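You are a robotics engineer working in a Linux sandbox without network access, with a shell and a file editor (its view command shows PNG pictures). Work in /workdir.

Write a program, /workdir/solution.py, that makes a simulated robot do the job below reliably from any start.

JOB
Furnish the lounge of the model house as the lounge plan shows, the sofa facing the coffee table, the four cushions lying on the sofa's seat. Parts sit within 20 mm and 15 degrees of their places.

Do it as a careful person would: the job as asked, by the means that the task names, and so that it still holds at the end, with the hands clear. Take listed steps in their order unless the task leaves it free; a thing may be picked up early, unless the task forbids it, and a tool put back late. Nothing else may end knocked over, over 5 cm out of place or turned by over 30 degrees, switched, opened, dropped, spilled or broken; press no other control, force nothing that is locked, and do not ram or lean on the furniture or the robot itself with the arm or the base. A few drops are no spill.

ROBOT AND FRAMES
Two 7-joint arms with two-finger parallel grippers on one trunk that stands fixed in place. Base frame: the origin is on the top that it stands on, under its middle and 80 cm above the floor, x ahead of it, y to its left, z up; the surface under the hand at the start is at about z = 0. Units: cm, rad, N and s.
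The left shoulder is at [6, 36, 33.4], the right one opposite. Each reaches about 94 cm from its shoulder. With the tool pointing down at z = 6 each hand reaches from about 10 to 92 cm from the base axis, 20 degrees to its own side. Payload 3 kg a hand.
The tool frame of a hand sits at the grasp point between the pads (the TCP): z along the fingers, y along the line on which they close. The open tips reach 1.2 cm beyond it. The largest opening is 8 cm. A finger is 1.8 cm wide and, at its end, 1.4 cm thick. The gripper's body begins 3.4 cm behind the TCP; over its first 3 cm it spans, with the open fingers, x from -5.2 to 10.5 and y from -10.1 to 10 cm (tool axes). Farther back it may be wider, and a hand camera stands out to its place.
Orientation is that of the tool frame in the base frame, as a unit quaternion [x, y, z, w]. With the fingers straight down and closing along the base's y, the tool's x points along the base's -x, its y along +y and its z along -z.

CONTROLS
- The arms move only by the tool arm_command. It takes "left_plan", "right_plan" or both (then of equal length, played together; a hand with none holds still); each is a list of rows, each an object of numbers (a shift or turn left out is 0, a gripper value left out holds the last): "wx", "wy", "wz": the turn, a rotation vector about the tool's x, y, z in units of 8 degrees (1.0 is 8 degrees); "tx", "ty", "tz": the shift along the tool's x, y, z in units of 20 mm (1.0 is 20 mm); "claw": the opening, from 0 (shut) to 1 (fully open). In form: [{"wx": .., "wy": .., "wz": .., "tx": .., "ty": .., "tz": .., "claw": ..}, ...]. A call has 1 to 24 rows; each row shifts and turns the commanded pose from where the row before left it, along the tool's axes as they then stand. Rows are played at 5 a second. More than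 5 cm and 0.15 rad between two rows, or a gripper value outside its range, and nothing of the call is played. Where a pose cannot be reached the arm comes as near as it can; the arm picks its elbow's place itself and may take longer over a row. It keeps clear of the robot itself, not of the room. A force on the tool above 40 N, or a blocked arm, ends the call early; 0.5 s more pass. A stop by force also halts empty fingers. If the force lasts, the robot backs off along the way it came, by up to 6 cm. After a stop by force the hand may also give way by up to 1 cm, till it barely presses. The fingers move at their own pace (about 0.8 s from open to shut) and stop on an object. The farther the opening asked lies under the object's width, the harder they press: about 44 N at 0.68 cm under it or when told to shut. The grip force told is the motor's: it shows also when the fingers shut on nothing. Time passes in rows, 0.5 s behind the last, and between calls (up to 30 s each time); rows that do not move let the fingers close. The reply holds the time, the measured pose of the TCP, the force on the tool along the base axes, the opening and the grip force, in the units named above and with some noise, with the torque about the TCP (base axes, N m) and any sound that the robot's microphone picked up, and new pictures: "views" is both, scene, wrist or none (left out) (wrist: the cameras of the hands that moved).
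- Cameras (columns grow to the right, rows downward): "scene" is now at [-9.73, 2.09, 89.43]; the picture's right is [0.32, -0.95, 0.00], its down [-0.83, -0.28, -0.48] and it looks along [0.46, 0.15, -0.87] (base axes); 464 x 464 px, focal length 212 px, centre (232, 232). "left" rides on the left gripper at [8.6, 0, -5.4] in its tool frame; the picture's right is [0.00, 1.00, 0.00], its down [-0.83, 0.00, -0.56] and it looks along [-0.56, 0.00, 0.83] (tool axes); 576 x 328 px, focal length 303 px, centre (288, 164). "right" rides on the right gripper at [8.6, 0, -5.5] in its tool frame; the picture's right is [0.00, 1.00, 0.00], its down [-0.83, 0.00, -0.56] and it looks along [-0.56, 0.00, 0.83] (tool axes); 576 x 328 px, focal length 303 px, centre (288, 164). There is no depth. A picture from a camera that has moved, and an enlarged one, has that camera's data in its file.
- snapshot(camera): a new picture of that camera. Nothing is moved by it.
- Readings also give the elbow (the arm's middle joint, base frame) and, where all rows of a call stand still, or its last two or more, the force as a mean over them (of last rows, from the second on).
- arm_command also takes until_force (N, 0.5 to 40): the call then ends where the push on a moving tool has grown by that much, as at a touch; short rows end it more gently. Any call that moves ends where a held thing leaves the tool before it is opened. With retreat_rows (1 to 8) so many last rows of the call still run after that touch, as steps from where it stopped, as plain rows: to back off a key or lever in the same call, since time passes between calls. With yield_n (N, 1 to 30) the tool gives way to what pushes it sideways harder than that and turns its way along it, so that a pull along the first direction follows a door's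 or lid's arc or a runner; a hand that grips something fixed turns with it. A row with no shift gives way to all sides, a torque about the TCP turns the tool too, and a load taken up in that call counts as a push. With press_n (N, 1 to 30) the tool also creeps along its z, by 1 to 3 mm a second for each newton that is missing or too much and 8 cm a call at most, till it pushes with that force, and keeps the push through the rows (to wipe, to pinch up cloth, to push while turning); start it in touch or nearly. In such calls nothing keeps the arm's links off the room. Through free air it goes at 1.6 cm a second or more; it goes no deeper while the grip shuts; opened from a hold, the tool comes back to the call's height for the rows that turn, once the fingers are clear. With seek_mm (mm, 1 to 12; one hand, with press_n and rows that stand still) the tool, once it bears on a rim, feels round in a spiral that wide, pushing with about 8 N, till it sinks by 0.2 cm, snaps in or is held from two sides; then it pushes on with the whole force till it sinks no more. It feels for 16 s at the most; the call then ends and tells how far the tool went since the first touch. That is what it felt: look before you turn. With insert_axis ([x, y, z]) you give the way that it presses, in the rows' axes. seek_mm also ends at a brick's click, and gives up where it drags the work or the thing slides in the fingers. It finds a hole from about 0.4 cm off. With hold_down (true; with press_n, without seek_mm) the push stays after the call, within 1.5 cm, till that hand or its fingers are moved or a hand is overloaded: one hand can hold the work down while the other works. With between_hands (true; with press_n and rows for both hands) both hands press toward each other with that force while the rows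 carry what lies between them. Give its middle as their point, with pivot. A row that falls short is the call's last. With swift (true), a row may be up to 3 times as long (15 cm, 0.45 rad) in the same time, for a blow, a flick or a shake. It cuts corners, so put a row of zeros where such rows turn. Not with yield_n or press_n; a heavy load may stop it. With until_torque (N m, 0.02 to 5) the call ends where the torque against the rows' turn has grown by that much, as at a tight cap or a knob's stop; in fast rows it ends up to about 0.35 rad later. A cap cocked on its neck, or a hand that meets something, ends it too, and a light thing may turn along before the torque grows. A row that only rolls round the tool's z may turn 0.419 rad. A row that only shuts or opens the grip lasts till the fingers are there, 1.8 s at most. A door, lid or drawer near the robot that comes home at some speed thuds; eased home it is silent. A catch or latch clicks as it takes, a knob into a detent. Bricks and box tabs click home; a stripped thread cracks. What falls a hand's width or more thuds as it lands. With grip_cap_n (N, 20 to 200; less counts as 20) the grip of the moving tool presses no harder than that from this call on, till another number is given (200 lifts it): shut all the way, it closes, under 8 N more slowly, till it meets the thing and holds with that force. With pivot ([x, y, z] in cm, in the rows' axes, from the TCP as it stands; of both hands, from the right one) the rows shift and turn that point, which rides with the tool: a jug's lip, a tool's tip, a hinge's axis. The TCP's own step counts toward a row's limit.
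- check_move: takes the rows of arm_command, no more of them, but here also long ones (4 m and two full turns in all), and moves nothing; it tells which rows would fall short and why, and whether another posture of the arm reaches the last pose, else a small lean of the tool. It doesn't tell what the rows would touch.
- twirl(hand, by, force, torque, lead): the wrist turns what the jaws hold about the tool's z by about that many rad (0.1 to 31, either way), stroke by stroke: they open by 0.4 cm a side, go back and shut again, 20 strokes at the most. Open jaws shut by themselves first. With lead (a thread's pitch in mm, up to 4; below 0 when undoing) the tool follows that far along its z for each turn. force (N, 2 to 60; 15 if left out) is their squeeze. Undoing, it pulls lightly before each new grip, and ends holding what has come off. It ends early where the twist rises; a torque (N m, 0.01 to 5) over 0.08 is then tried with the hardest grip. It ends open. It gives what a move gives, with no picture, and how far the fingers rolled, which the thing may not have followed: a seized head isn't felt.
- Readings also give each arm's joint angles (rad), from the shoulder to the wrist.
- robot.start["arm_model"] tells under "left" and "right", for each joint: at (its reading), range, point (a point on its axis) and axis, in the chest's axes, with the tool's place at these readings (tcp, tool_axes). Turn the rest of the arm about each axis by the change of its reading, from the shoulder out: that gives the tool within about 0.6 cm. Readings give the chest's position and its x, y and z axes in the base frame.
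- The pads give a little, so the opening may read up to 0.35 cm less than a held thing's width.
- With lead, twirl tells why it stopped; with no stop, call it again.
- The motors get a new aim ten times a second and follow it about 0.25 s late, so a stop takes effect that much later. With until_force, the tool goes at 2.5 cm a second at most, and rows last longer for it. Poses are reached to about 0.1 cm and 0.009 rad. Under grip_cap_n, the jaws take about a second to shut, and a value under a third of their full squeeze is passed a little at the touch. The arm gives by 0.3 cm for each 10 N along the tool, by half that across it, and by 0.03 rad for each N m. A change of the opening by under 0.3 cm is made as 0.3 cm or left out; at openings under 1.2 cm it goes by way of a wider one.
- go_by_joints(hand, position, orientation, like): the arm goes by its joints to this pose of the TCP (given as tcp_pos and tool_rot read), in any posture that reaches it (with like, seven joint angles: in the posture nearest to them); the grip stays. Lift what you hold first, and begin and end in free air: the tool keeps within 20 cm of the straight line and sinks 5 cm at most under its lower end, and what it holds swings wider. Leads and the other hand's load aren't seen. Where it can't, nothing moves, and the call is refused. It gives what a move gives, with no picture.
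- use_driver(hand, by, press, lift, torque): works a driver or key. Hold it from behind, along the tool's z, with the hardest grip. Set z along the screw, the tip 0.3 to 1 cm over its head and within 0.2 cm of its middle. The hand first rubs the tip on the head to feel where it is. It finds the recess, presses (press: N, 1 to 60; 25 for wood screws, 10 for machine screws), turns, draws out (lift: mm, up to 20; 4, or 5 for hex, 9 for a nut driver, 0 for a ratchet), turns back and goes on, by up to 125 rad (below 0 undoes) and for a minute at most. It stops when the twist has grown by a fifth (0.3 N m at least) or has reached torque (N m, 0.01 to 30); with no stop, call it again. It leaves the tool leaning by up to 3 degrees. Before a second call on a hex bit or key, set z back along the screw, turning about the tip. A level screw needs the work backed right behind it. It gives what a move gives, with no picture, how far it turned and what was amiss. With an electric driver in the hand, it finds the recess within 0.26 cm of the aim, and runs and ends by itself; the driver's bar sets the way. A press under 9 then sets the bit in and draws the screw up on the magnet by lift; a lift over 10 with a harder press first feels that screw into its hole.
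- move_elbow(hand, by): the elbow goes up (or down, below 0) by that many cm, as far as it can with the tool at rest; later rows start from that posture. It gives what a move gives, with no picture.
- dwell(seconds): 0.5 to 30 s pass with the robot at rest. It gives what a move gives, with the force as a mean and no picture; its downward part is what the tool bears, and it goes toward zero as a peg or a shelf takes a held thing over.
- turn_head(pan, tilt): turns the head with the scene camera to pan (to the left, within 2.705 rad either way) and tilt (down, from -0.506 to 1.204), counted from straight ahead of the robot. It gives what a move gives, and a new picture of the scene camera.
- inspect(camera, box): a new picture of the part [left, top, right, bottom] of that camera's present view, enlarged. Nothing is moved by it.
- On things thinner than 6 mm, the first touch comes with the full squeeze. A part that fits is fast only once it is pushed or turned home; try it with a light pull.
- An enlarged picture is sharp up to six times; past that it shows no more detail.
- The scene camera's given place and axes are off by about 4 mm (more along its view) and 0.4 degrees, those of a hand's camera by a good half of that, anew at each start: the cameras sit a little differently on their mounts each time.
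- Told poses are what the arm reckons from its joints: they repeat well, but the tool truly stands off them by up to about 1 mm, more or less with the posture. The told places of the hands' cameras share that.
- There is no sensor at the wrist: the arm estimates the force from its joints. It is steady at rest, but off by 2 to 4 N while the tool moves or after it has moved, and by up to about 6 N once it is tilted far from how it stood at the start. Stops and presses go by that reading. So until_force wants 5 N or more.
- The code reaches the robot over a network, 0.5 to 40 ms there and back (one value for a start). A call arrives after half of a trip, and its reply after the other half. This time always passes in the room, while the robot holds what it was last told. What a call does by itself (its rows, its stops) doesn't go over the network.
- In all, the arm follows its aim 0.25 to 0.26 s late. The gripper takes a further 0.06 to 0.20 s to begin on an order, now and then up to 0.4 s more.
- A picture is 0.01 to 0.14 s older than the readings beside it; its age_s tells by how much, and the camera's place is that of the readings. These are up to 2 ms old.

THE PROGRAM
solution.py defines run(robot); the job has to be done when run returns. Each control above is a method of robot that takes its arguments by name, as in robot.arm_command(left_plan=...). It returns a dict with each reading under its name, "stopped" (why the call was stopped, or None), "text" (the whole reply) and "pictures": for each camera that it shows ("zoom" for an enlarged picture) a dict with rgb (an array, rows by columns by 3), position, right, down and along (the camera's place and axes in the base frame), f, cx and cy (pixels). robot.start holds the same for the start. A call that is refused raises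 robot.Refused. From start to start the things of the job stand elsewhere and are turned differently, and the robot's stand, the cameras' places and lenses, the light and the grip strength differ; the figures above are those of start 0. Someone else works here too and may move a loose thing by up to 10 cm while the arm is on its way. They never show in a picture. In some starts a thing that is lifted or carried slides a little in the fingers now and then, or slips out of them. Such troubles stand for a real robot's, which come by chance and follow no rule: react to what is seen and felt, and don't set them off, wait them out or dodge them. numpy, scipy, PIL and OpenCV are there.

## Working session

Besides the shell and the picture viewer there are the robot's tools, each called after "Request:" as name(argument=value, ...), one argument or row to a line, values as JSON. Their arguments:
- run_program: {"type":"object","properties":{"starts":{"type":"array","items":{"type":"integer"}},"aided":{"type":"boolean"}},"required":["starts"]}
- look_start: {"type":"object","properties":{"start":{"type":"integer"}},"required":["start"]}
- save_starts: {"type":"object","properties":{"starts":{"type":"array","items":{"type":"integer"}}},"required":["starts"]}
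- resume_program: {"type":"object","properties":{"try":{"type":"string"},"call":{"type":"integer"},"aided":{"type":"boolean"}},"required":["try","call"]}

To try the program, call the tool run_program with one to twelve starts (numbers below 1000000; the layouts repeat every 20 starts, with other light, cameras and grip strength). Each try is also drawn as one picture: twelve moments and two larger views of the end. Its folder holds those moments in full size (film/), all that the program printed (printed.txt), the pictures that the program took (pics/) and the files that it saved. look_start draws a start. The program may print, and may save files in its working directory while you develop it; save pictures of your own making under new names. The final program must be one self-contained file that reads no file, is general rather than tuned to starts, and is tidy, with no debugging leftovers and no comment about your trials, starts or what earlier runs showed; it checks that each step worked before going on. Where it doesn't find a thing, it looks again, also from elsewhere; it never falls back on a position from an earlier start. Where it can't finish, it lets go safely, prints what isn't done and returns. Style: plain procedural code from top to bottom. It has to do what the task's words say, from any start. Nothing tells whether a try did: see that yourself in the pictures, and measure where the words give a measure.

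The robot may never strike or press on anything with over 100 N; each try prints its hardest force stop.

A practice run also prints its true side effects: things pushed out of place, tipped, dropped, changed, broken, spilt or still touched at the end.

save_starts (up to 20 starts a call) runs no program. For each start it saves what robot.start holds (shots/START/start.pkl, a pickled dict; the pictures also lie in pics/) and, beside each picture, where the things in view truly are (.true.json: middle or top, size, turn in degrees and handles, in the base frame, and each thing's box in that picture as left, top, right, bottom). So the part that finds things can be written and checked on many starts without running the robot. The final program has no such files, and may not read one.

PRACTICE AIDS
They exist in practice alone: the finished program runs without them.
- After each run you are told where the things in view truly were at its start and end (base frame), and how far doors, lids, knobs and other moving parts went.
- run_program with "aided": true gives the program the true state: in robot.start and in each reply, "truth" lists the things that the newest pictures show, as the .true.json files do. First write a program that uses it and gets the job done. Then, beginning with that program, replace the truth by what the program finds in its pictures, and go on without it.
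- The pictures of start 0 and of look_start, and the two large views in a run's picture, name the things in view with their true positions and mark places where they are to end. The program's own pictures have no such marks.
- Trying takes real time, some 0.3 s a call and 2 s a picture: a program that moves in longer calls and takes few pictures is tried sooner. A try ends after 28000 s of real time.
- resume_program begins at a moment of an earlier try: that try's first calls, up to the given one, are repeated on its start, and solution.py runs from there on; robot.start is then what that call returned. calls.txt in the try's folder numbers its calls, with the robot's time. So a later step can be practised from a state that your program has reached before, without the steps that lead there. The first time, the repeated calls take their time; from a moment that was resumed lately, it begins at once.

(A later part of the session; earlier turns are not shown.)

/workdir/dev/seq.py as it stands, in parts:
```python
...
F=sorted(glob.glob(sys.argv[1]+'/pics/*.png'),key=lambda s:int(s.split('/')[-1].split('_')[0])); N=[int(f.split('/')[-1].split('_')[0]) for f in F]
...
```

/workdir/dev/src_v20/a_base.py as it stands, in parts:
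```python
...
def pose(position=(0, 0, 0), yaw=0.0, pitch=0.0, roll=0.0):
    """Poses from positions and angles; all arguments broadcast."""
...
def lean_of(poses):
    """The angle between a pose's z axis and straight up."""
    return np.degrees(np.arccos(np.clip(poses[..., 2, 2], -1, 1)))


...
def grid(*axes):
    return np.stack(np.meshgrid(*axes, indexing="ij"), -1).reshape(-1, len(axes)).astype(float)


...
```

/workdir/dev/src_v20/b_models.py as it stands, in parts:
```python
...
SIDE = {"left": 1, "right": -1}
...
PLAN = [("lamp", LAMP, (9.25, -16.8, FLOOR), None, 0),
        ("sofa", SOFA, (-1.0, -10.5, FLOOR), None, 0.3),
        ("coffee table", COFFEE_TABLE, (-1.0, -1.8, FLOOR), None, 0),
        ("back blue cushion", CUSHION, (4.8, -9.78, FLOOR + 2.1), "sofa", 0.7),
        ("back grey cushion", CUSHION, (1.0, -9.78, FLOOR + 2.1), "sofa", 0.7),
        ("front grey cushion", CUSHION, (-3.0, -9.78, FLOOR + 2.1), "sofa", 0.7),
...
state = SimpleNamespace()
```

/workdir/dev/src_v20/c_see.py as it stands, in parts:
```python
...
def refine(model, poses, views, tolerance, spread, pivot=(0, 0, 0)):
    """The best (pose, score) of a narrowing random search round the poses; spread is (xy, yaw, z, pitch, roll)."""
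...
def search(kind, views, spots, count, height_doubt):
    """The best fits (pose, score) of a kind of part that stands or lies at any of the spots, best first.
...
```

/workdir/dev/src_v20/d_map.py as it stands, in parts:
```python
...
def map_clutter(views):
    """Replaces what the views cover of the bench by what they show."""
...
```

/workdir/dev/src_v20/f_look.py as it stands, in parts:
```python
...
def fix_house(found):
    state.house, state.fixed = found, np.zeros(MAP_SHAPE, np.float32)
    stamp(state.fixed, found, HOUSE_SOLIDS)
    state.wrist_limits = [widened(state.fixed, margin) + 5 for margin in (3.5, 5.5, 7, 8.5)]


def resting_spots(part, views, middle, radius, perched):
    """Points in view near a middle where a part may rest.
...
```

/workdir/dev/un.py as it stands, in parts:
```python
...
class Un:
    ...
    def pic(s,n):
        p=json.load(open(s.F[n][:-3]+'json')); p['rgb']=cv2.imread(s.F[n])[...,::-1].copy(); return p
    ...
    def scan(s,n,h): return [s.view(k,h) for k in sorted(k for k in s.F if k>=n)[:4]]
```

Request:
run_program(
  starts=[229,231,204,205,212,213],
)

```text
start 229: the program ran to its end; ended at 2693 s after 1825 calls; force stops 0; side effects: none; picture: runs/059_start229/film.png
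truly, at the start (base frame, cm): miniature grey sofa middle [25.0, 53.0, 3.2], turned 0.0 degrees; miniature console table middle [30.8, 10.3, 1.9], turned -94.0 degrees; miniature coffee table middle [33.4, 2.3, 1.1], turned 84.0 degrees; model house middle [40.0, 51.0, 20.6], turned -90.0 degrees; miniature dining chair middle [37.4, 66.0, 3.5], turned -90.0 degrees; miniature dining table middle [37.8, 69.4, 3.4], turned -90.0 degrees; miniature dining chair middle [34.0, 65.8, 3.5], turned -90.0 degrees; miniature dining chair middle [40.9, 65.9, 3.5], turned -91.0 degrees; miniature box tree middle [54.7, 41.3, 12.8], turned -90.0 degrees; keep box lid middle [60.6, -10.0, 5.9], turned to -0.0 degrees (shut 0.0, open 105.0); miniature dining chair middle [37.5, 73.3, 3.5], turned 89.0 degrees; miniature rug middle [57.4, 6.2, 0.1], its own corners [[50.4, 11.6, 0.1], [50.3, 1.8, 0.1], [64.2, 1.0, 0.1], [64.3, 10.8, 0.1]], 100% lying open; miniature dining chair middle [34.1, 73.4, 3.5], turned 91.0 degrees; miniature dining chair middle [40.8, 73.6, 3.5], turned 90.0 degrees; miniature log middle [53.9, 42.8, 4.7], turned -90.0 degrees; miniature log middle [54.0, 43.5, 4.4], turned -90.0 degrees
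truly, at the end (base frame, cm): miniature grey sofa middle [38.9, 40.6, 3.2], turned -91.0 degrees; miniature cushion middle [32.8, 41.7, 3.7], turned 179.0 degrees; miniature cushion middle [40.6, 42.1, 3.7], turned 180.0 degrees; miniature cushion middle [36.7, 41.7, 3.7], turned 179.0 degrees; miniature cushion middle [44.4, 41.8, 3.7], turned -91.0 degrees; miniature console table middle [38.6, 34.2, 3.1], turned -91.0 degrees; miniature potted palm middle [42.0, 33.9, 6.0], turned -91.0 degrees; miniature floor lamp middle [48.8, 34.0, 5.4], turned -88.0 degrees; miniature coffee table middle [35.0, 13.6, 1.8], turned 90.0 degrees
truly, parts that move: keep box lid turns from 0 (shut) to 105 (open) degrees: -0 at the start, -0 to -0 on the way, -0 at the end; curing box door turns from 0 (shut) to 115 (open) degrees: 0 at the start, 0 to 0 on the way, 0 at the end; miniature lamp switch slides from 0 (shut) to 4 (open) mm: 0 at the start, 0 to 0 on the way, 0 at the end
The fingers didn't get hold of the back grey cushion.
The coffee table slipped out of the fingers.
The front grey cushion slipped out of the fingers.
The fingers didn't get hold of the coffee table.
Not done: coffee table

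start 231: the program ran to its end; ended at 1012 s after 600 calls; force stops 0; side effects: none; picture: runs/059_start231/film.png
truly, at the start (base frame, cm): miniature grey sofa middle [25.0, 58.0, 3.2], turned 0.0 degrees; miniature console table middle [29.5, 15.3, 1.9], turned -105.0 degrees; miniature floor lamp middle [34.5, -5.3, 4.2], turned -74.0 degrees; miniature coffee table middle [35.0, 5.5, 1.1], turned -80.0 degrees; miniature box tree middle [54.7, 46.3, 12.8], turned -90.0 degrees; model house middle [40.0, 56.0, 20.6], turned -90.0 degrees; keep box lid middle [60.6, -5.0, 5.9], turned to -0.0 degrees (shut 0.0, open 105.0); miniature rug middle [57.4, 11.2, 0.1], its own corners [[50.4, 16.6, 0.1], [50.3, 6.8, 0.1], [64.2, 6.0, 0.1], [64.3, 15.8, 0.1]], 100% lying open; miniature armchair middle [42.5, 13.5, 1.8], turned 5.0 degrees; miniature armchair middle [43.0, 5.5, 1.8], turned -10.0 degrees; miniature log middle [53.9, 47.8, 4.7], turned -90.0 degrees; miniature log middle [54.0, 48.5, 4.4], turned -90.0 degrees; miniature log middle [53.7, 47.0, 4.4], turned -90.0 degrees; miniature log middle [53.7, 48.4, 3.5], turned -90.0 degrees; miniature log middle [53.9, 49.0, 3.4], turned -90.0 degrees; wooden keep box middle [61.0, -5.0, 2.8], turned -90.0 degrees
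truly, at the end (base frame, cm): miniature grey sofa middle [39.1, 45.7, 3.2], turned -90.0 degrees; miniature cushion middle [44.8, 47.0, 3.7], turned 0.0 degrees; miniature cushion middle [41.0, 47.0, 3.7], turned 90.0 degrees; miniature cushion middle [36.9, 47.0, 3.7], turned -90.0 degrees; miniature cushion middle [33.1, 47.0, 3.7], turned 0.0 degrees; miniature console table middle [39.1, 39.4, 3.1], turned -90.0 degrees; miniature potted palm middle [42.5, 39.3, 6.0], turned -91.0 degrees; miniature floor lamp middle [48.7, 39.1, 5.4], turned -91.0 degrees; miniature coffee table middle [39.0, 54.0, 2.3], turned -90.0 degrees
truly, parts that move: keep box lid turns from 0 (shut) to 105 (open) degrees: -0 at the start, -0 to -0 on the way, -0 at the end; curing box door turns from 0 (shut) to 115 (open) degrees: 0 at the start, 0 to 0 on the way, 0 at the end; miniature lamp switch slides from 0 (shut) to 4 (open) mm: 0 at the start, 0 to 0 on the way, 0 at the end
The front grey cushion slipped out of the fingers.
The lounge is furnished as the plan shows.

start 204: the program ran to its end; ended at 840 s after 443 calls; force stops 0; side effects: none; picture: runs/059_start204/film.png
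truly, at the start (base frame, cm): miniature grey sofa middle [30.0, 28.0, 3.2], turned 0.0 degrees; miniature console table middle [35.0, -16.2, 1.9], turned -92.0 degrees; miniature floor lamp middle [42.4, -25.6, 4.2], turned 79.0 degrees; miniature coffee table middle [35.1, -21.5, 1.1], turned -90.0 degrees; miniature box tree middle [59.7, 16.3, 12.8], turned -90.0 degrees; keep box lid middle [65.6, -35.0, 5.9], turned to -0.0 degrees (shut 0.0, open 105.0); model house middle [45.0, 26.0, 20.6], turned -90.0 degrees; miniature log middle [58.9, 17.8, 4.7], turned -90.0 degrees; miniature log middle [58.7, 17.0, 4.4], turned -90.0 degrees; miniature log middle [59.0, 18.5, 4.4], turned -90.0 degrees; miniature log middle [59.0, 16.5, 3.4], turned -90.0 degrees; miniature log middle [58.9, 19.0, 3.4], turned -90.0 degrees; wooden keep box middle [66.0, -35.0, 2.8], turned -90.0 degrees; floor veneer strip middle [52.0, -35.7, 0.1], turned 2.0 degrees; floor veneer strip middle [52.0, -32.5, 0.1], turned 0.0 degrees; resin armchair print middle [48.5, -46.1, 2.2], turned 0.0 degrees
truly, at the end (base frame, cm): miniature grey sofa middle [44.0, 15.8, 3.2], turned -91.0 degrees; miniature cushion middle [38.2, 17.2, 3.7], turned -90.0 degrees; miniature cushion middle [42.2, 17.1, 3.7], turned -178.0 degrees; miniature cushion middle [45.8, 17.1, 3.7], turned 0.0 degrees; miniature cushion middle [49.7, 17.2, 3.7], turned 90.0 degrees; miniature console table middle [43.8, 9.6, 3.1], turned -90.0 degrees; miniature potted palm middle [47.3, 9.5, 6.0], turned -87.0 degrees; miniature floor lamp middle [54.3, 9.0, 5.4], turned -92.0 degrees; miniature coffee table middle [44.2, 24.2, 2.3], turned -90.0 degrees
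truly, parts that move: keep box lid turns from 0 (shut) to 105 (open) degrees: -0 at the start, -0 to -0 on the way, -0 at the end; curing box door turns from 0 (shut) to 115 (open) degrees: 0 at the start, 0 to 0 on the way, 0 at the end; engraver hood turns from 0 (shut) to 135 (open) degrees: -0 at the start, -0 to -0 on the way, -0 at the end; right work clamp turns from 0 (shut) to 90 (open) degrees: 90 at the start, 90 to 90 on the way, 90 at the end; miniature lamp switch slides from 0 (shut) to 4 (open) mm: 0 at the start, 0 to 0 on the way, 0 at the end
The lounge is furnished as the plan shows.

start 205: the program ran to its end; ended at 845 s after 472 calls; force stops 0; side effects: none; picture: runs/059_start205/film.png
truly, at the start (base frame, cm): miniature grey sofa middle [30.0, 28.0, 3.2], turned 0.0 degrees; miniature cushion middle [39.5, -34.2, 0.4], turned -10.0 degrees; miniature console table middle [33.2, -13.3, 1.9], turned -94.0 degrees; miniature floor lamp middle [32.5, -34.2, 4.2], turned -7.0 degrees; miniature coffee table middle [37.7, -20.0, 1.1], turned -72.0 degrees; miniature box tree middle [59.7, 16.3, 12.8], turned -90.0 degrees; miniature log middle [58.9, 17.8, 4.7], turned -90.0 degrees; miniature log middle [58.7, 17.0, 4.4], turned -90.0 degrees; miniature armchair middle [48.0, -24.5, 1.8], turned -10.0 degrees; soft dusting brush middle [37.5, -39.6, 0.5], turned -1.0 degrees; miniature log middle [59.0, 18.5, 4.4], turned -90.0 degrees; miniature log middle [58.7, 18.4, 3.5], turned -90.0 degrees; floor veneer strip middle [52.0, -32.5, 0.1], turned 0.0 degrees; floor veneer strip middle [52.0, -35.7, 0.1], turned 2.0 degrees; resin armchair print middle [48.5, -46.1, 2.2], turned 0.0 degrees; model house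 middle [45.0, 26.0, 20.6], turned -90.0 degrees
truly, at the end (base frame, cm): miniature grey sofa middle [44.3, 15.8, 3.2], turned -91.0 degrees; miniature cushion middle [49.8, 17.2, 3.7], turned 90.0 degrees; miniature cushion middle [46.0, 17.1, 3.7], turned 0.0 degrees; miniature cushion middle [42.0, 17.2, 3.7], turned 90.0 degrees; miniature cushion middle [38.1, 17.2, 3.7], turned 90.0 degrees; miniature console table middle [43.5, 9.5, 3.1], turned -90.0 degrees; miniature potted palm middle [47.1, 9.5, 6.0], turned -93.0 degrees; miniature floor lamp middle [54.4, 9.0, 5.4], turned -91.0 degrees; miniature coffee table middle [43.9, 24.2, 2.3], turned -90.0 degrees
truly, parts that move: keep box lid turns from 0 (shut) to 105 (open) degrees: -0 at the start, -0 to -0 on the way, -0 at the end; engraver hood turns from 0 (shut) to 135 (open) degrees: -0 at the start, -0 to -0 on the way, -0 at the end; right work clamp turns from 0 (shut) to 90 (open) degrees: 90 at the start, 90 to 90 on the way, 90 at the end; curing box door turns from 0 (shut) to 115 (open) degrees: 0 at the start, 0 to 0 on the way, 0 at the end; miniature lamp switch slides from 0 (shut) to 4 (open) mm: 0 at the start, 0 to 0 on the way, -0 at the end
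The back grey cushion slipped out of the fingers.
The lounge is furnished as the plan shows.

start 212: the program ran to its end; ended at 939 s after 512 calls; force stops 0; side effects: none; picture: runs/059_start212/film.png
truly, at the start (base frame, cm): miniature grey sofa middle [30.0, 28.0, 3.2], turned 0.0 degrees; miniature console table middle [34.5, -13.7, 1.9], turned -85.0 degrees; miniature floor lamp middle [41.7, -32.1, 4.2], turned 156.0 degrees; miniature coffee table middle [39.3, -22.0, 1.1], turned -25.0 degrees; miniature box tree middle [59.7, 16.3, 12.8], turned -90.0 degrees; miniature log middle [58.9, 17.8, 4.7], turned -90.0 degrees; miniature log middle [58.7, 17.0, 4.4], turned -90.0 degrees; model house middle [45.0, 26.0, 20.6], turned -90.0 degrees; miniature log middle [59.0, 18.5, 4.4], turned -90.0 degrees; miniature log middle [58.7, 18.4, 3.5], turned -90.0 degrees; miniature log middle [59.0, 16.5, 3.4], turned -90.0 degrees; miniature log middle [58.7, 17.7, 3.4], turned -90.0 degrees; miniature log middle [58.9, 19.0, 3.4], turned -90.0 degrees; keep box lid middle [65.6, -35.0, 5.9], turned to -0.0 degrees (shut 0.0, open 105.0); resin armchair print middle [48.5, -46.1, 2.2], turned 0.0 degrees; curing box door middle [51.0, -69.6, 15.2], turned to 0.0 degrees (shut 0.0, open 115.0)
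truly, at the end (base frame, cm): miniature grey sofa middle [43.8, 15.7, 3.2], turned -89.0 degrees; miniature cushion middle [37.9, 16.8, 3.7], turned -89.0 degrees; miniature cushion middle [45.8, 17.1, 3.7], turned -180.0 degrees; miniature cushion middle [41.6, 16.9, 3.7], turned -89.0 degrees; miniature cushion middle [49.1, 17.0, 3.7], turned 91.0 degrees; miniature console table middle [43.9, 9.2, 3.1], turned -89.0 degrees; miniature potted palm middle [47.3, 9.2, 6.0], turned -88.0 degrees; miniature floor lamp middle [54.1, 9.3, 5.4], turned -87.0 degrees; miniature coffee table middle [44.0, 24.1, 2.3], turned 90.0 degrees
truly, parts that move: keep box lid turns from 0 (shut) to 105 (open) degrees: -0 at the start, -0 to -0 on the way, -0 at the end; curing box door turns from 0 (shut) to 115 (open) degrees: 0 at the start, 0 to 0 on the way, 0 at the end; engraver hood turns from 0 (shut) to 135 (open) degrees: -0 at the start, -0 to -0 on the way, -0 at the end; right work clamp turns from 0 (shut) to 90 (open) degrees: 90 at the start, 90 to 90 on the way, 90 at the end; miniature lamp switch slides from 0 (shut) to 4 (open) mm: 0 at the start, 0 to 0 on the way, 0 at the end
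The fingers didn't get hold of the coffee table.
The lounge is furnished as the plan shows.

start 213: the program ran to its end; ended at 760 s after 431 calls; force stops 0; side effects: none; picture: runs/059_start213/film.png
truly, at the start (base frame, cm): miniature grey sofa middle [30.0, 28.0, 3.2], turned 0.0 degrees; miniature cushion middle [45.5, -30.5, 0.5], turned 117.0 degrees; miniature console table middle [37.1, -14.1, 1.9], turned -99.0 degrees; miniature floor lamp middle [27.5, -17.4, 4.2], turned -121.0 degrees; miniature coffee table middle [40.2, -24.2, 1.1], turned -92.0 degrees; miniature box tree middle [59.7, 16.3, 12.8], turned -90.0 degrees; model house middle [45.0, 26.0, 20.6], turned -90.0 degrees; miniature log middle [58.9, 17.8, 4.7], turned -90.0 degrees; miniature log middle [58.7, 17.0, 4.4], turned -90.0 degrees; miniature log middle [59.0, 18.5, 4.4], turned -90.0 degrees; miniature log middle [58.7, 18.4, 3.5], turned -90.0 degrees; miniature log middle [59.0, 16.5, 3.4], turned -90.0 degrees; miniature log middle [58.9, 19.0, 3.4], turned -90.0 degrees; keep box lid middle [65.6, -35.0, 5.9], turned to -0.0 degrees (shut 0.0, open 105.0); miniature armchair middle [48.0, -24.5, 1.8], turned -10.0 degrees; floor veneer strip middle [51.2, -31.4, 0.1], turned -3.0 degrees
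truly, at the end (base frame, cm): miniature grey sofa middle [44.2, 15.4, 3.2], turned -90.0 degrees; miniature cushion middle [38.1, 16.7, 3.7], turned -179.0 degrees; miniature cushion middle [42.0, 16.8, 3.7], turned 90.0 degrees; miniature cushion middle [45.9, 16.7, 3.7], turned 0.0 degrees; miniature cushion middle [49.7, 16.6, 3.7], turned -90.0 degrees; miniature console table middle [43.9, 9.2, 3.1], turned -90.0 degrees; miniature potted palm middle [47.3, 9.2, 6.0], turned -91.0 degrees; miniature floor lamp middle [54.1, 9.1, 5.4], turned -90.0 degrees; miniature coffee table middle [43.9, 23.9, 2.3], turned -89.0 degrees
truly, parts that move: keep box lid turns from 0 (shut) to 105 (open) degrees: -0 at the start, -0 to -0 on the way, -0 at the end; engraver hood turns from 0 (shut) to 135 (open) degrees: -0 at the start, -0 to -0 on the way, -0 at the end; right work clamp turns from 0 (shut) to 90 (open) degrees: 90 at the start, 90 to 90 on the way, 90 at the end; curing box door turns from 0 (shut) to 115 (open) degrees: 0 at the start, 0 to 0 on the way, 0 at the end; miniature lamp switch slides from 0 (shut) to 4 (open) mm: 0 at the start, 0 to 0 on the way, 0 at the end
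The lounge is furnished as the plan shows.
```

```bash
cd /workdir && diff <(cat src/*.py) solution.py && echo same; cat runs/059_start229/printed.txt; ls runs/059_start229 runs/059_start229/pics | head -20; ls runs/059_start229/pics | wc -l; cat dev/un.py; cat dev/seq.py
```

```text
same
The fingers didn't get hold of the back grey cushion.
The coffee table slipped out of the fingers.
The front grey cushion slipped out of the fingers.
The fingers didn't get hold of the coffee table.
Not done: coffee table
runs/059_start229:
calls.txt
film
film.png
pics
printed.txt
solution.py

runs/059_start229/pics:
000_left.json
000_left.png
000_right.json
000_right.png
000_scene.json
000_scene.png
004_left.json
004_left.png
007_right.json
007_right.png
009_left.json
1186
# views of an unaided run: U=Un(run); U.view(n), U.scan(n)
exec(open('dev/p.py').read())
class Un:
    def __init__(s,r):
        s.r=r; s.F={int(f.split('/')[-1].split('_')[0]):f for f in glob.glob(r+'/pics/*.png') if '000_' not in f[-14:] or int(f.split('/')[-1].split('_')[0])}; s.cam={}
        for n in sorted(s.F):
            h=s.F[n].split('_')[-1][:-4]
            if h in SIDE and (h not in s.cam or n<10):
                p=s.pic(n); c=SimpleNamespace(shift=np.zeros(3),gains=s.cam[h].gains if h in s.cam else white_balance(p)); T=tool_of(p)
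                f,sc=refine(finger_model(),pose(grid(*[np.arange(-1.2,1.21,.15)]*3))@T,[make_view(p,c,[])],.1,(.1,0,.1,0,0))
                c.shift=(T-f)[:3,3]@np.transpose([p['right'],p['down'],p['along']]); s.cam[h]=c
    def pic(s,n):
        p=json.load(open(s.F[n][:-3]+'json')); p['rgb']=cv2.imread(s.F[n])[...,::-1].copy(); return p
    def view(s,n,h):
        p=s.pic(n); return make_view(p,s.cam[h],fing(p))
    def scan(s,n,h): return [s.view(k,h) for k in sorted(k for k in s.F if k>=n)[:4]]
# dev/seq.py RUNDIR from to : one picture per scan and every glance
import sys,glob,cv2,numpy as np
F=sorted(glob.glob(sys.argv[1]+'/pics/*.png'),key=lambda s:int(s.split('/')[-1].split('_')[0])); N=[int(f.split('/')[-1].split('_')[0]) for f in F]
ims=[]
for i,f in enumerate(F):
    if int(sys.argv[2])<=N[i]<=int(sys.argv[3]) and N[i]-N[i-1]>2:
        im=cv2.resize(cv2.imread(f),(288,164),interpolation=cv2.INTER_AREA); cv2.putText(im,str(N[i]),(4,16),0,.55,(255,0,0),2); ims.append(im)
while len(ims)%6: ims.append(ims[0]*0)
cv2.imwrite('v/b.png',np.vstack([np.hstack(ims[i:i+6]) for i in range(0,len(ims),6)])); print(len(ims))
```

View /workdir/runs/059_start229/film.png

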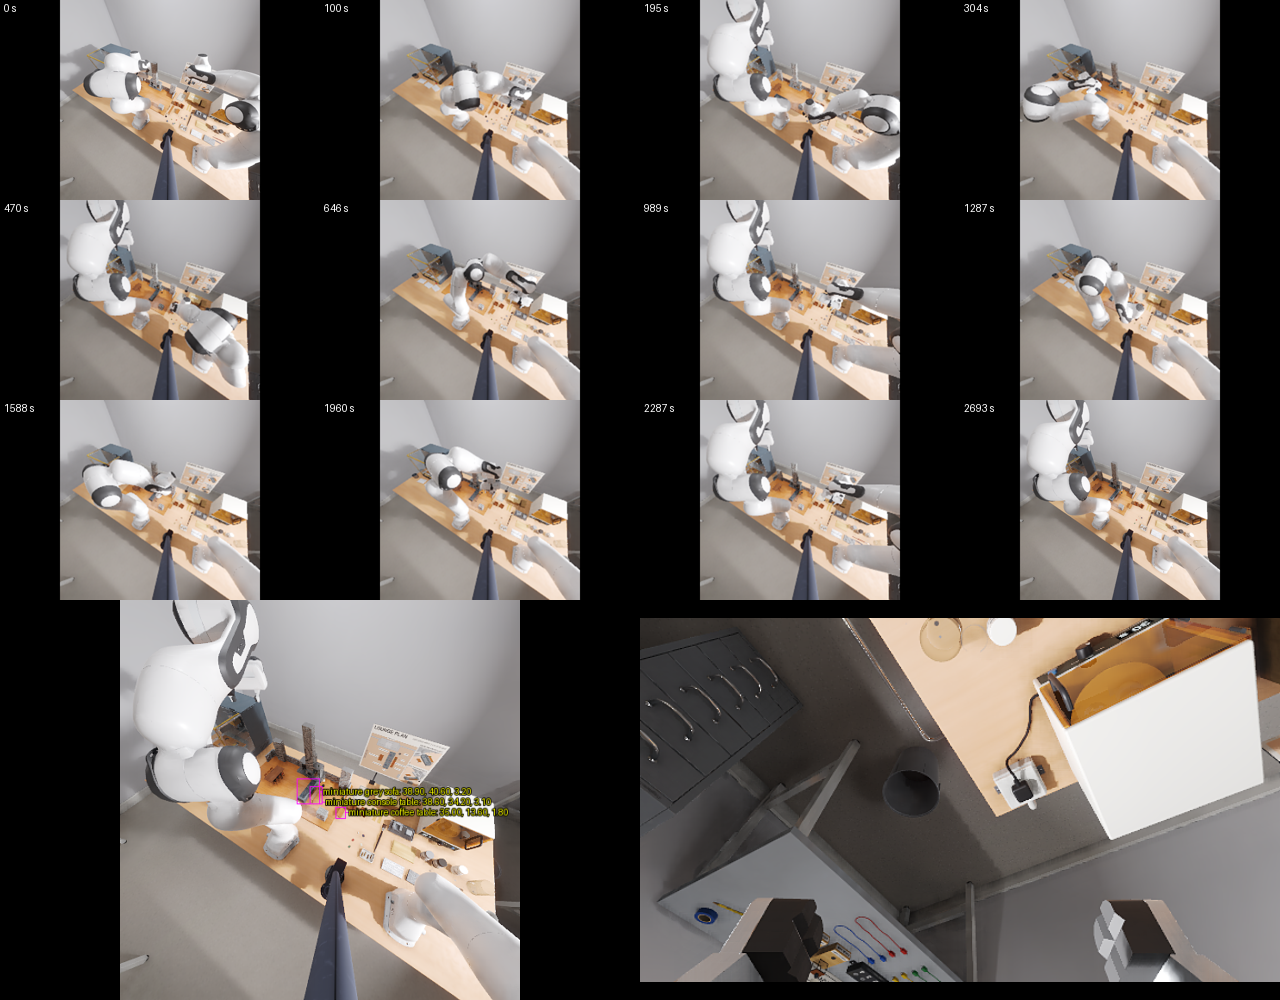

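```bash
cd /workdir && grep -an "left the tool\|stopped" runs/059_start229/calls.txt | head; python3 dev/seq.py runs/059_start229 60 720
```

```text
66
```

View /workdir/v/b.png

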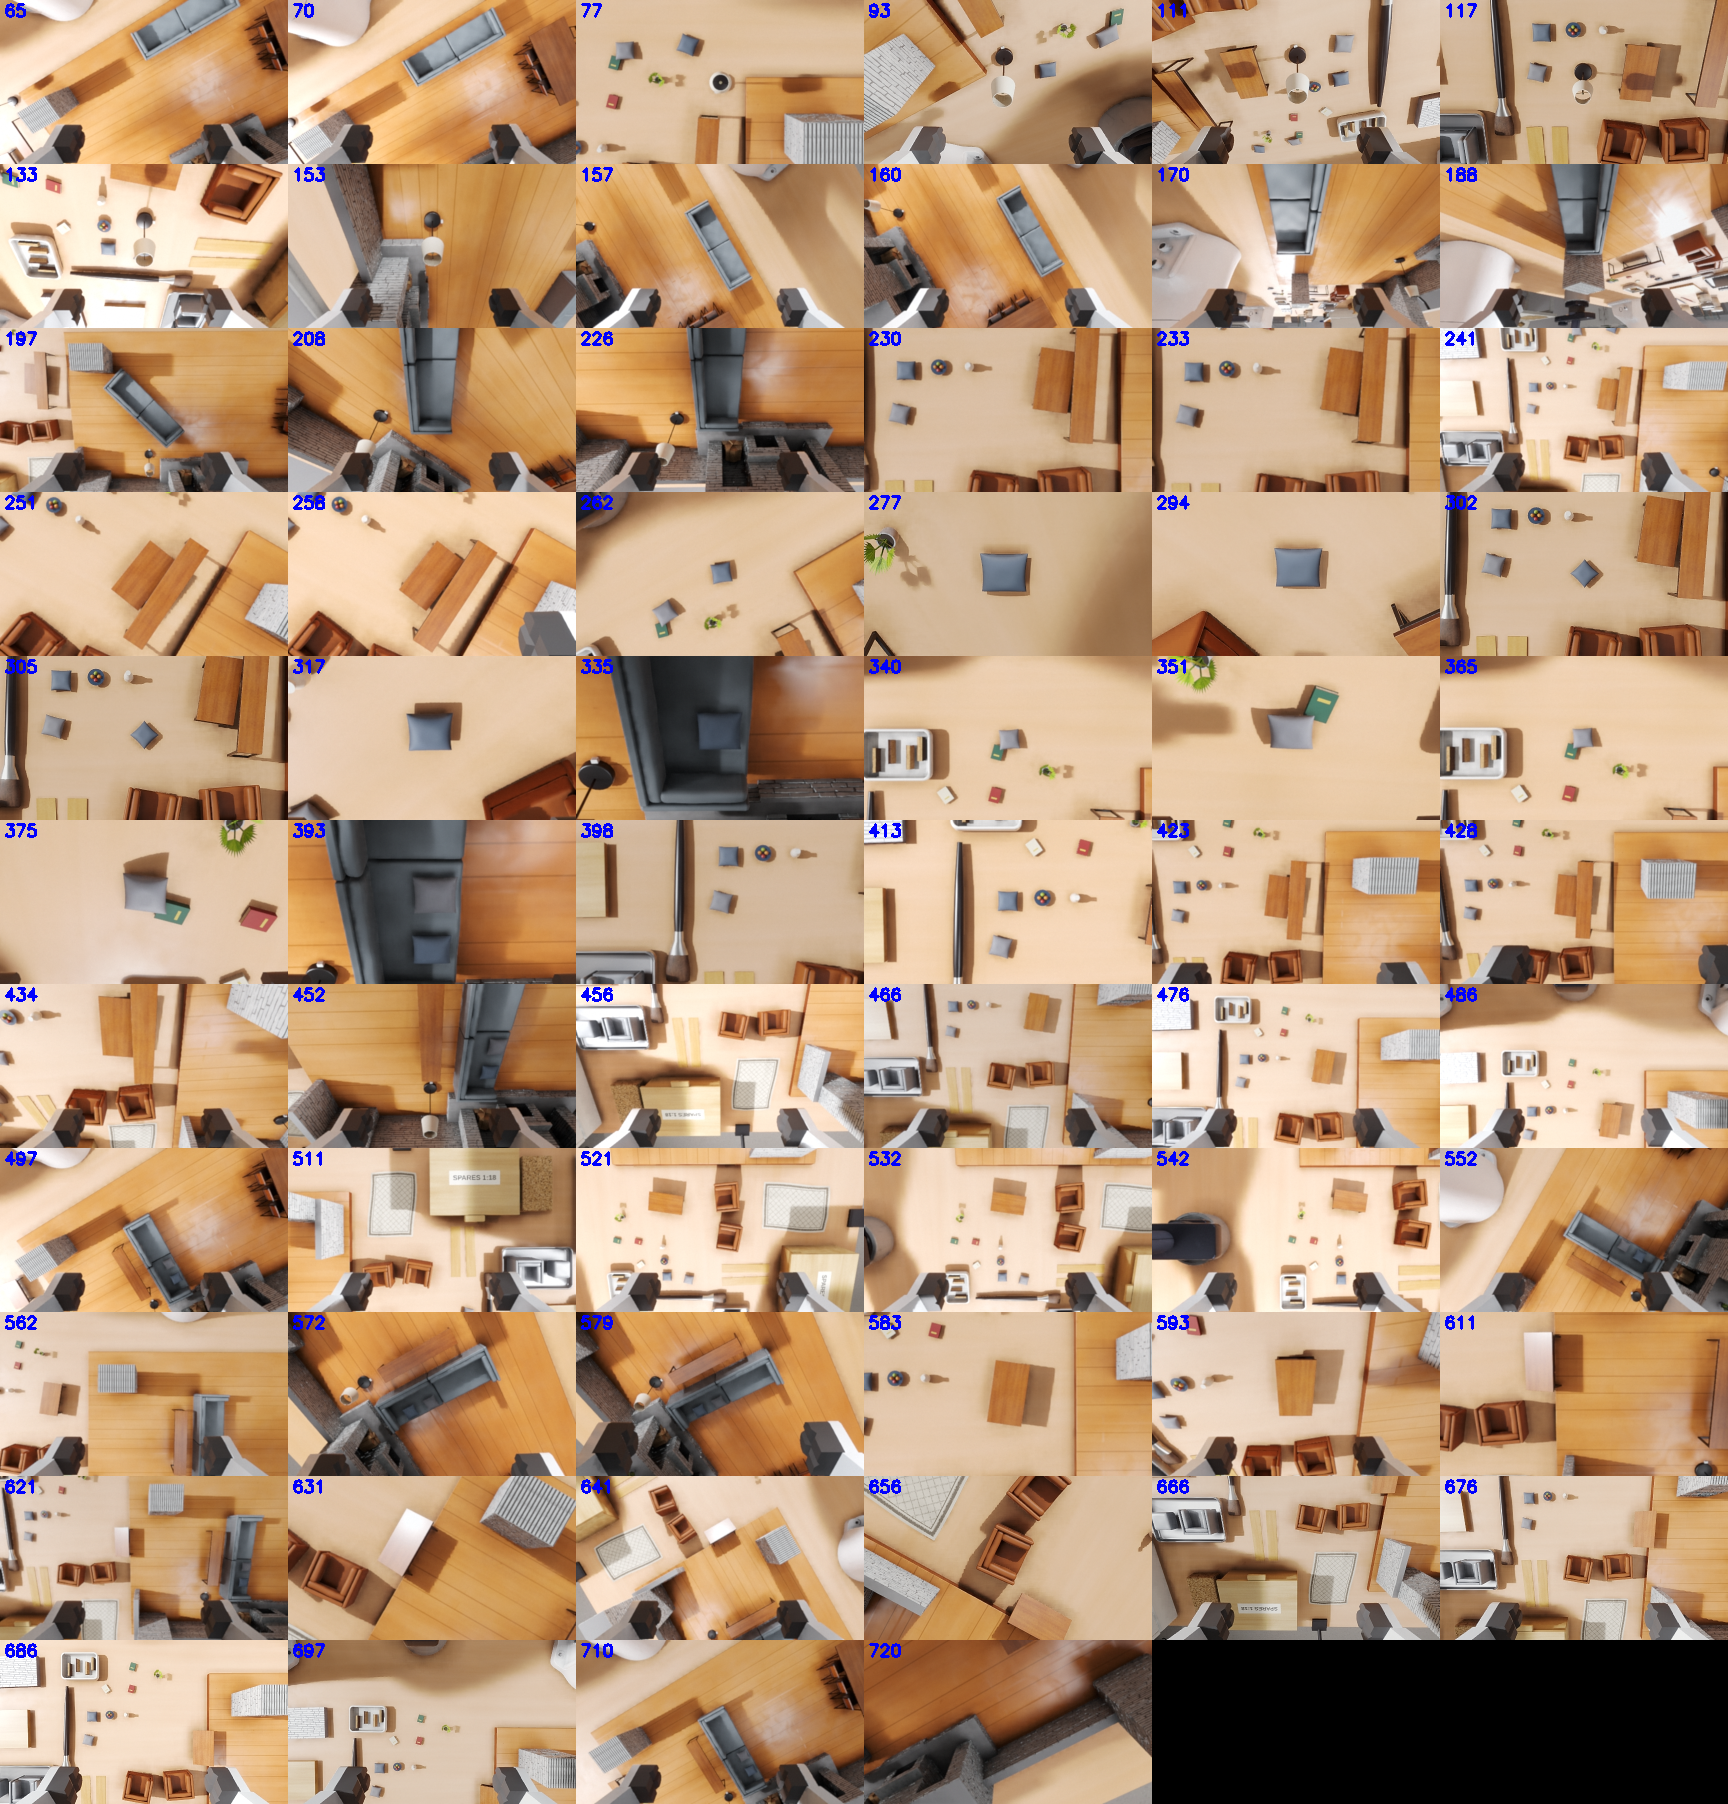

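```bash
cd /workdir && python3 dev/seq.py runs/059_start229 720 1300; cat > /tmp/q.py <<'E'
exec(open('dev/un.py').read())
U=Un('runs/059_start229')
state.parts = {name: SimpleNamespace(name=name, kind=kind, spot=np.array(spot), base=base, nudge=nudge, pose=None,last_seen=None, failed=[], missed=[], mistaken=[]) for name, kind, spot, base, nudge in PLAN}
state.clutter=np.zeros((0,3)); fix_house(pose((40,51,0)))
p=state.parts['coffee table']; mid=np.array([35,13.6,0])
def hand(n): 
    q=U.pic(n); return 'left' if 'left' in U.F[n] else None
for n in (611,621,631,641,666,676,686):
  for h in SIDE:
    V=U.scan(n,h); state.clutter=np.zeros((0,3)); map_clutter(V); out=[]
    for perched in (False,True):
        S=resting_spots(p,V,mid,4.5,perched)
        f=search(p.kind,V,S,1,0.3*perched) if len(S) else []
        out.append([(round(float(s),2),P[:3,3].round(1).tolist(),round(float(lean_of(P)))) for P,s in f[:1]])
    seeds=pose(grid(np.arange(34.6,35.5,.2),np.arange(13.4,14.6,.2),[0.6]),0,0,19)
    P,s=refine(p.kind.rests[0].model,seeds,V,.15,(.15,3,.2,3,3),(0,0,2.1))
    print(n,h,out,'true fit %.2f'%s,P[:3,3].round(1),P[2,:3].round(2),flush=True)
E
python3 /tmp/q.py
```

```text
60
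611 left [[(0.51, [34.9, 16.7, 1.2], 0)], [(0.59, [35.0, 16.6, 0.7], 0)]] true fit 0.73 [34.9 13.9  0.7] [0.   0.41 0.91]
611 right [[(0.45, [34.8, 17.2, 2.6], 112)], [(0.59, [35.2, 16.6, 0.1], 0)]] true fit 0.73 [35.  13.8  0.1] [0.01 0.41 0.91]
621 left [[(0.61, [35.0, 16.6, 1.2], 0)], [(0.76, [35.1, 16.4, -0.6], 0)]] true fit 0.59 [34.8 14.   0.9] [-0.01  0.42  0.91]
621 right [[(0.51, [35.1, 16.7, 1.2], 0)], [(0.72, [35.3, 16.5, -0.6], 0)]] true fit 0.59 [35.  13.9  0.3] [-0.01  0.42  0.91]
631 left [[(0.51, [36.5, 14.7, -0.0], 0)], [(0.54, [35.2, 16.6, 0.8], 0)]] true fit 0.71 [34.9 13.9  0.8] [-0.    0.41  0.91]
631 right [[(0.43, [35.0, 12.8, 0.0], 0)], [(0.54, [35.2, 16.6, 0.2], 0)]] true fit 0.71 [35.  13.9  0.2] [0.   0.41 0.91]
641 left [[(0.6, [35.4, 16.6, 1.2], 0)], [(0.72, [35.2, 16.4, -0.7], 0)]] true fit 0.62 [34.8 13.8  0.6] [-0.02  0.41  0.91]
641 right [[(0.52, [35.4, 16.7, 1.2], 0)], [(0.68, [35.3, 16.5, -0.5], 0)]] true fit 0.62 [34.9 13.9 -0. ] [-0.02  0.42  0.91]
666 left [[(0.49, [36.6, 14.2, 3.0], 40)], [(0.46, [36.6, 14.2, 2.9], 40)]] true fit 0.68 [34.7 14.3  1.3] [-0.    0.45  0.89]
666 right [[(0.43, [36.9, 19.0, 2.5], 20)], [(0.47, [36.8, 13.8, 3.0], 39)]] true fit 0.68 [34.9 14.2  0.7] [-0.03  0.41  0.91]
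676 left [[(0.51, [34.5, 13.4, 1.5], 14)], [(0.59, [34.9, 13.4, 1.2], 0)]] true fit 0.73 [34.9 14.2  1.2] [-0.02  0.39  0.92]
676 right [[(0.56, [35.4, 13.3, 1.0], 12)], [(0.59, [35.0, 13.4, 0.6], 0)]] true fit 0.73 [35.  14.2  0.6] [-0.01  0.41  0.91]
686 left [[(0.61, [35.6, 13.5, 1.1], 15)], [(0.62, [35.0, 13.3, 1.3], 0)]] true fit 0.75 [35.1 14.1  1.3] [-0.01  0.37  0.93]
686 right [[(0.59, [35.2, 13.4, 0.0], 0)], [(0.63, [35.1, 13.3, 0.7], 0)]] true fit 0.77 [35.1 14.1  0.7] [-0.01  0.4   0.92]
```

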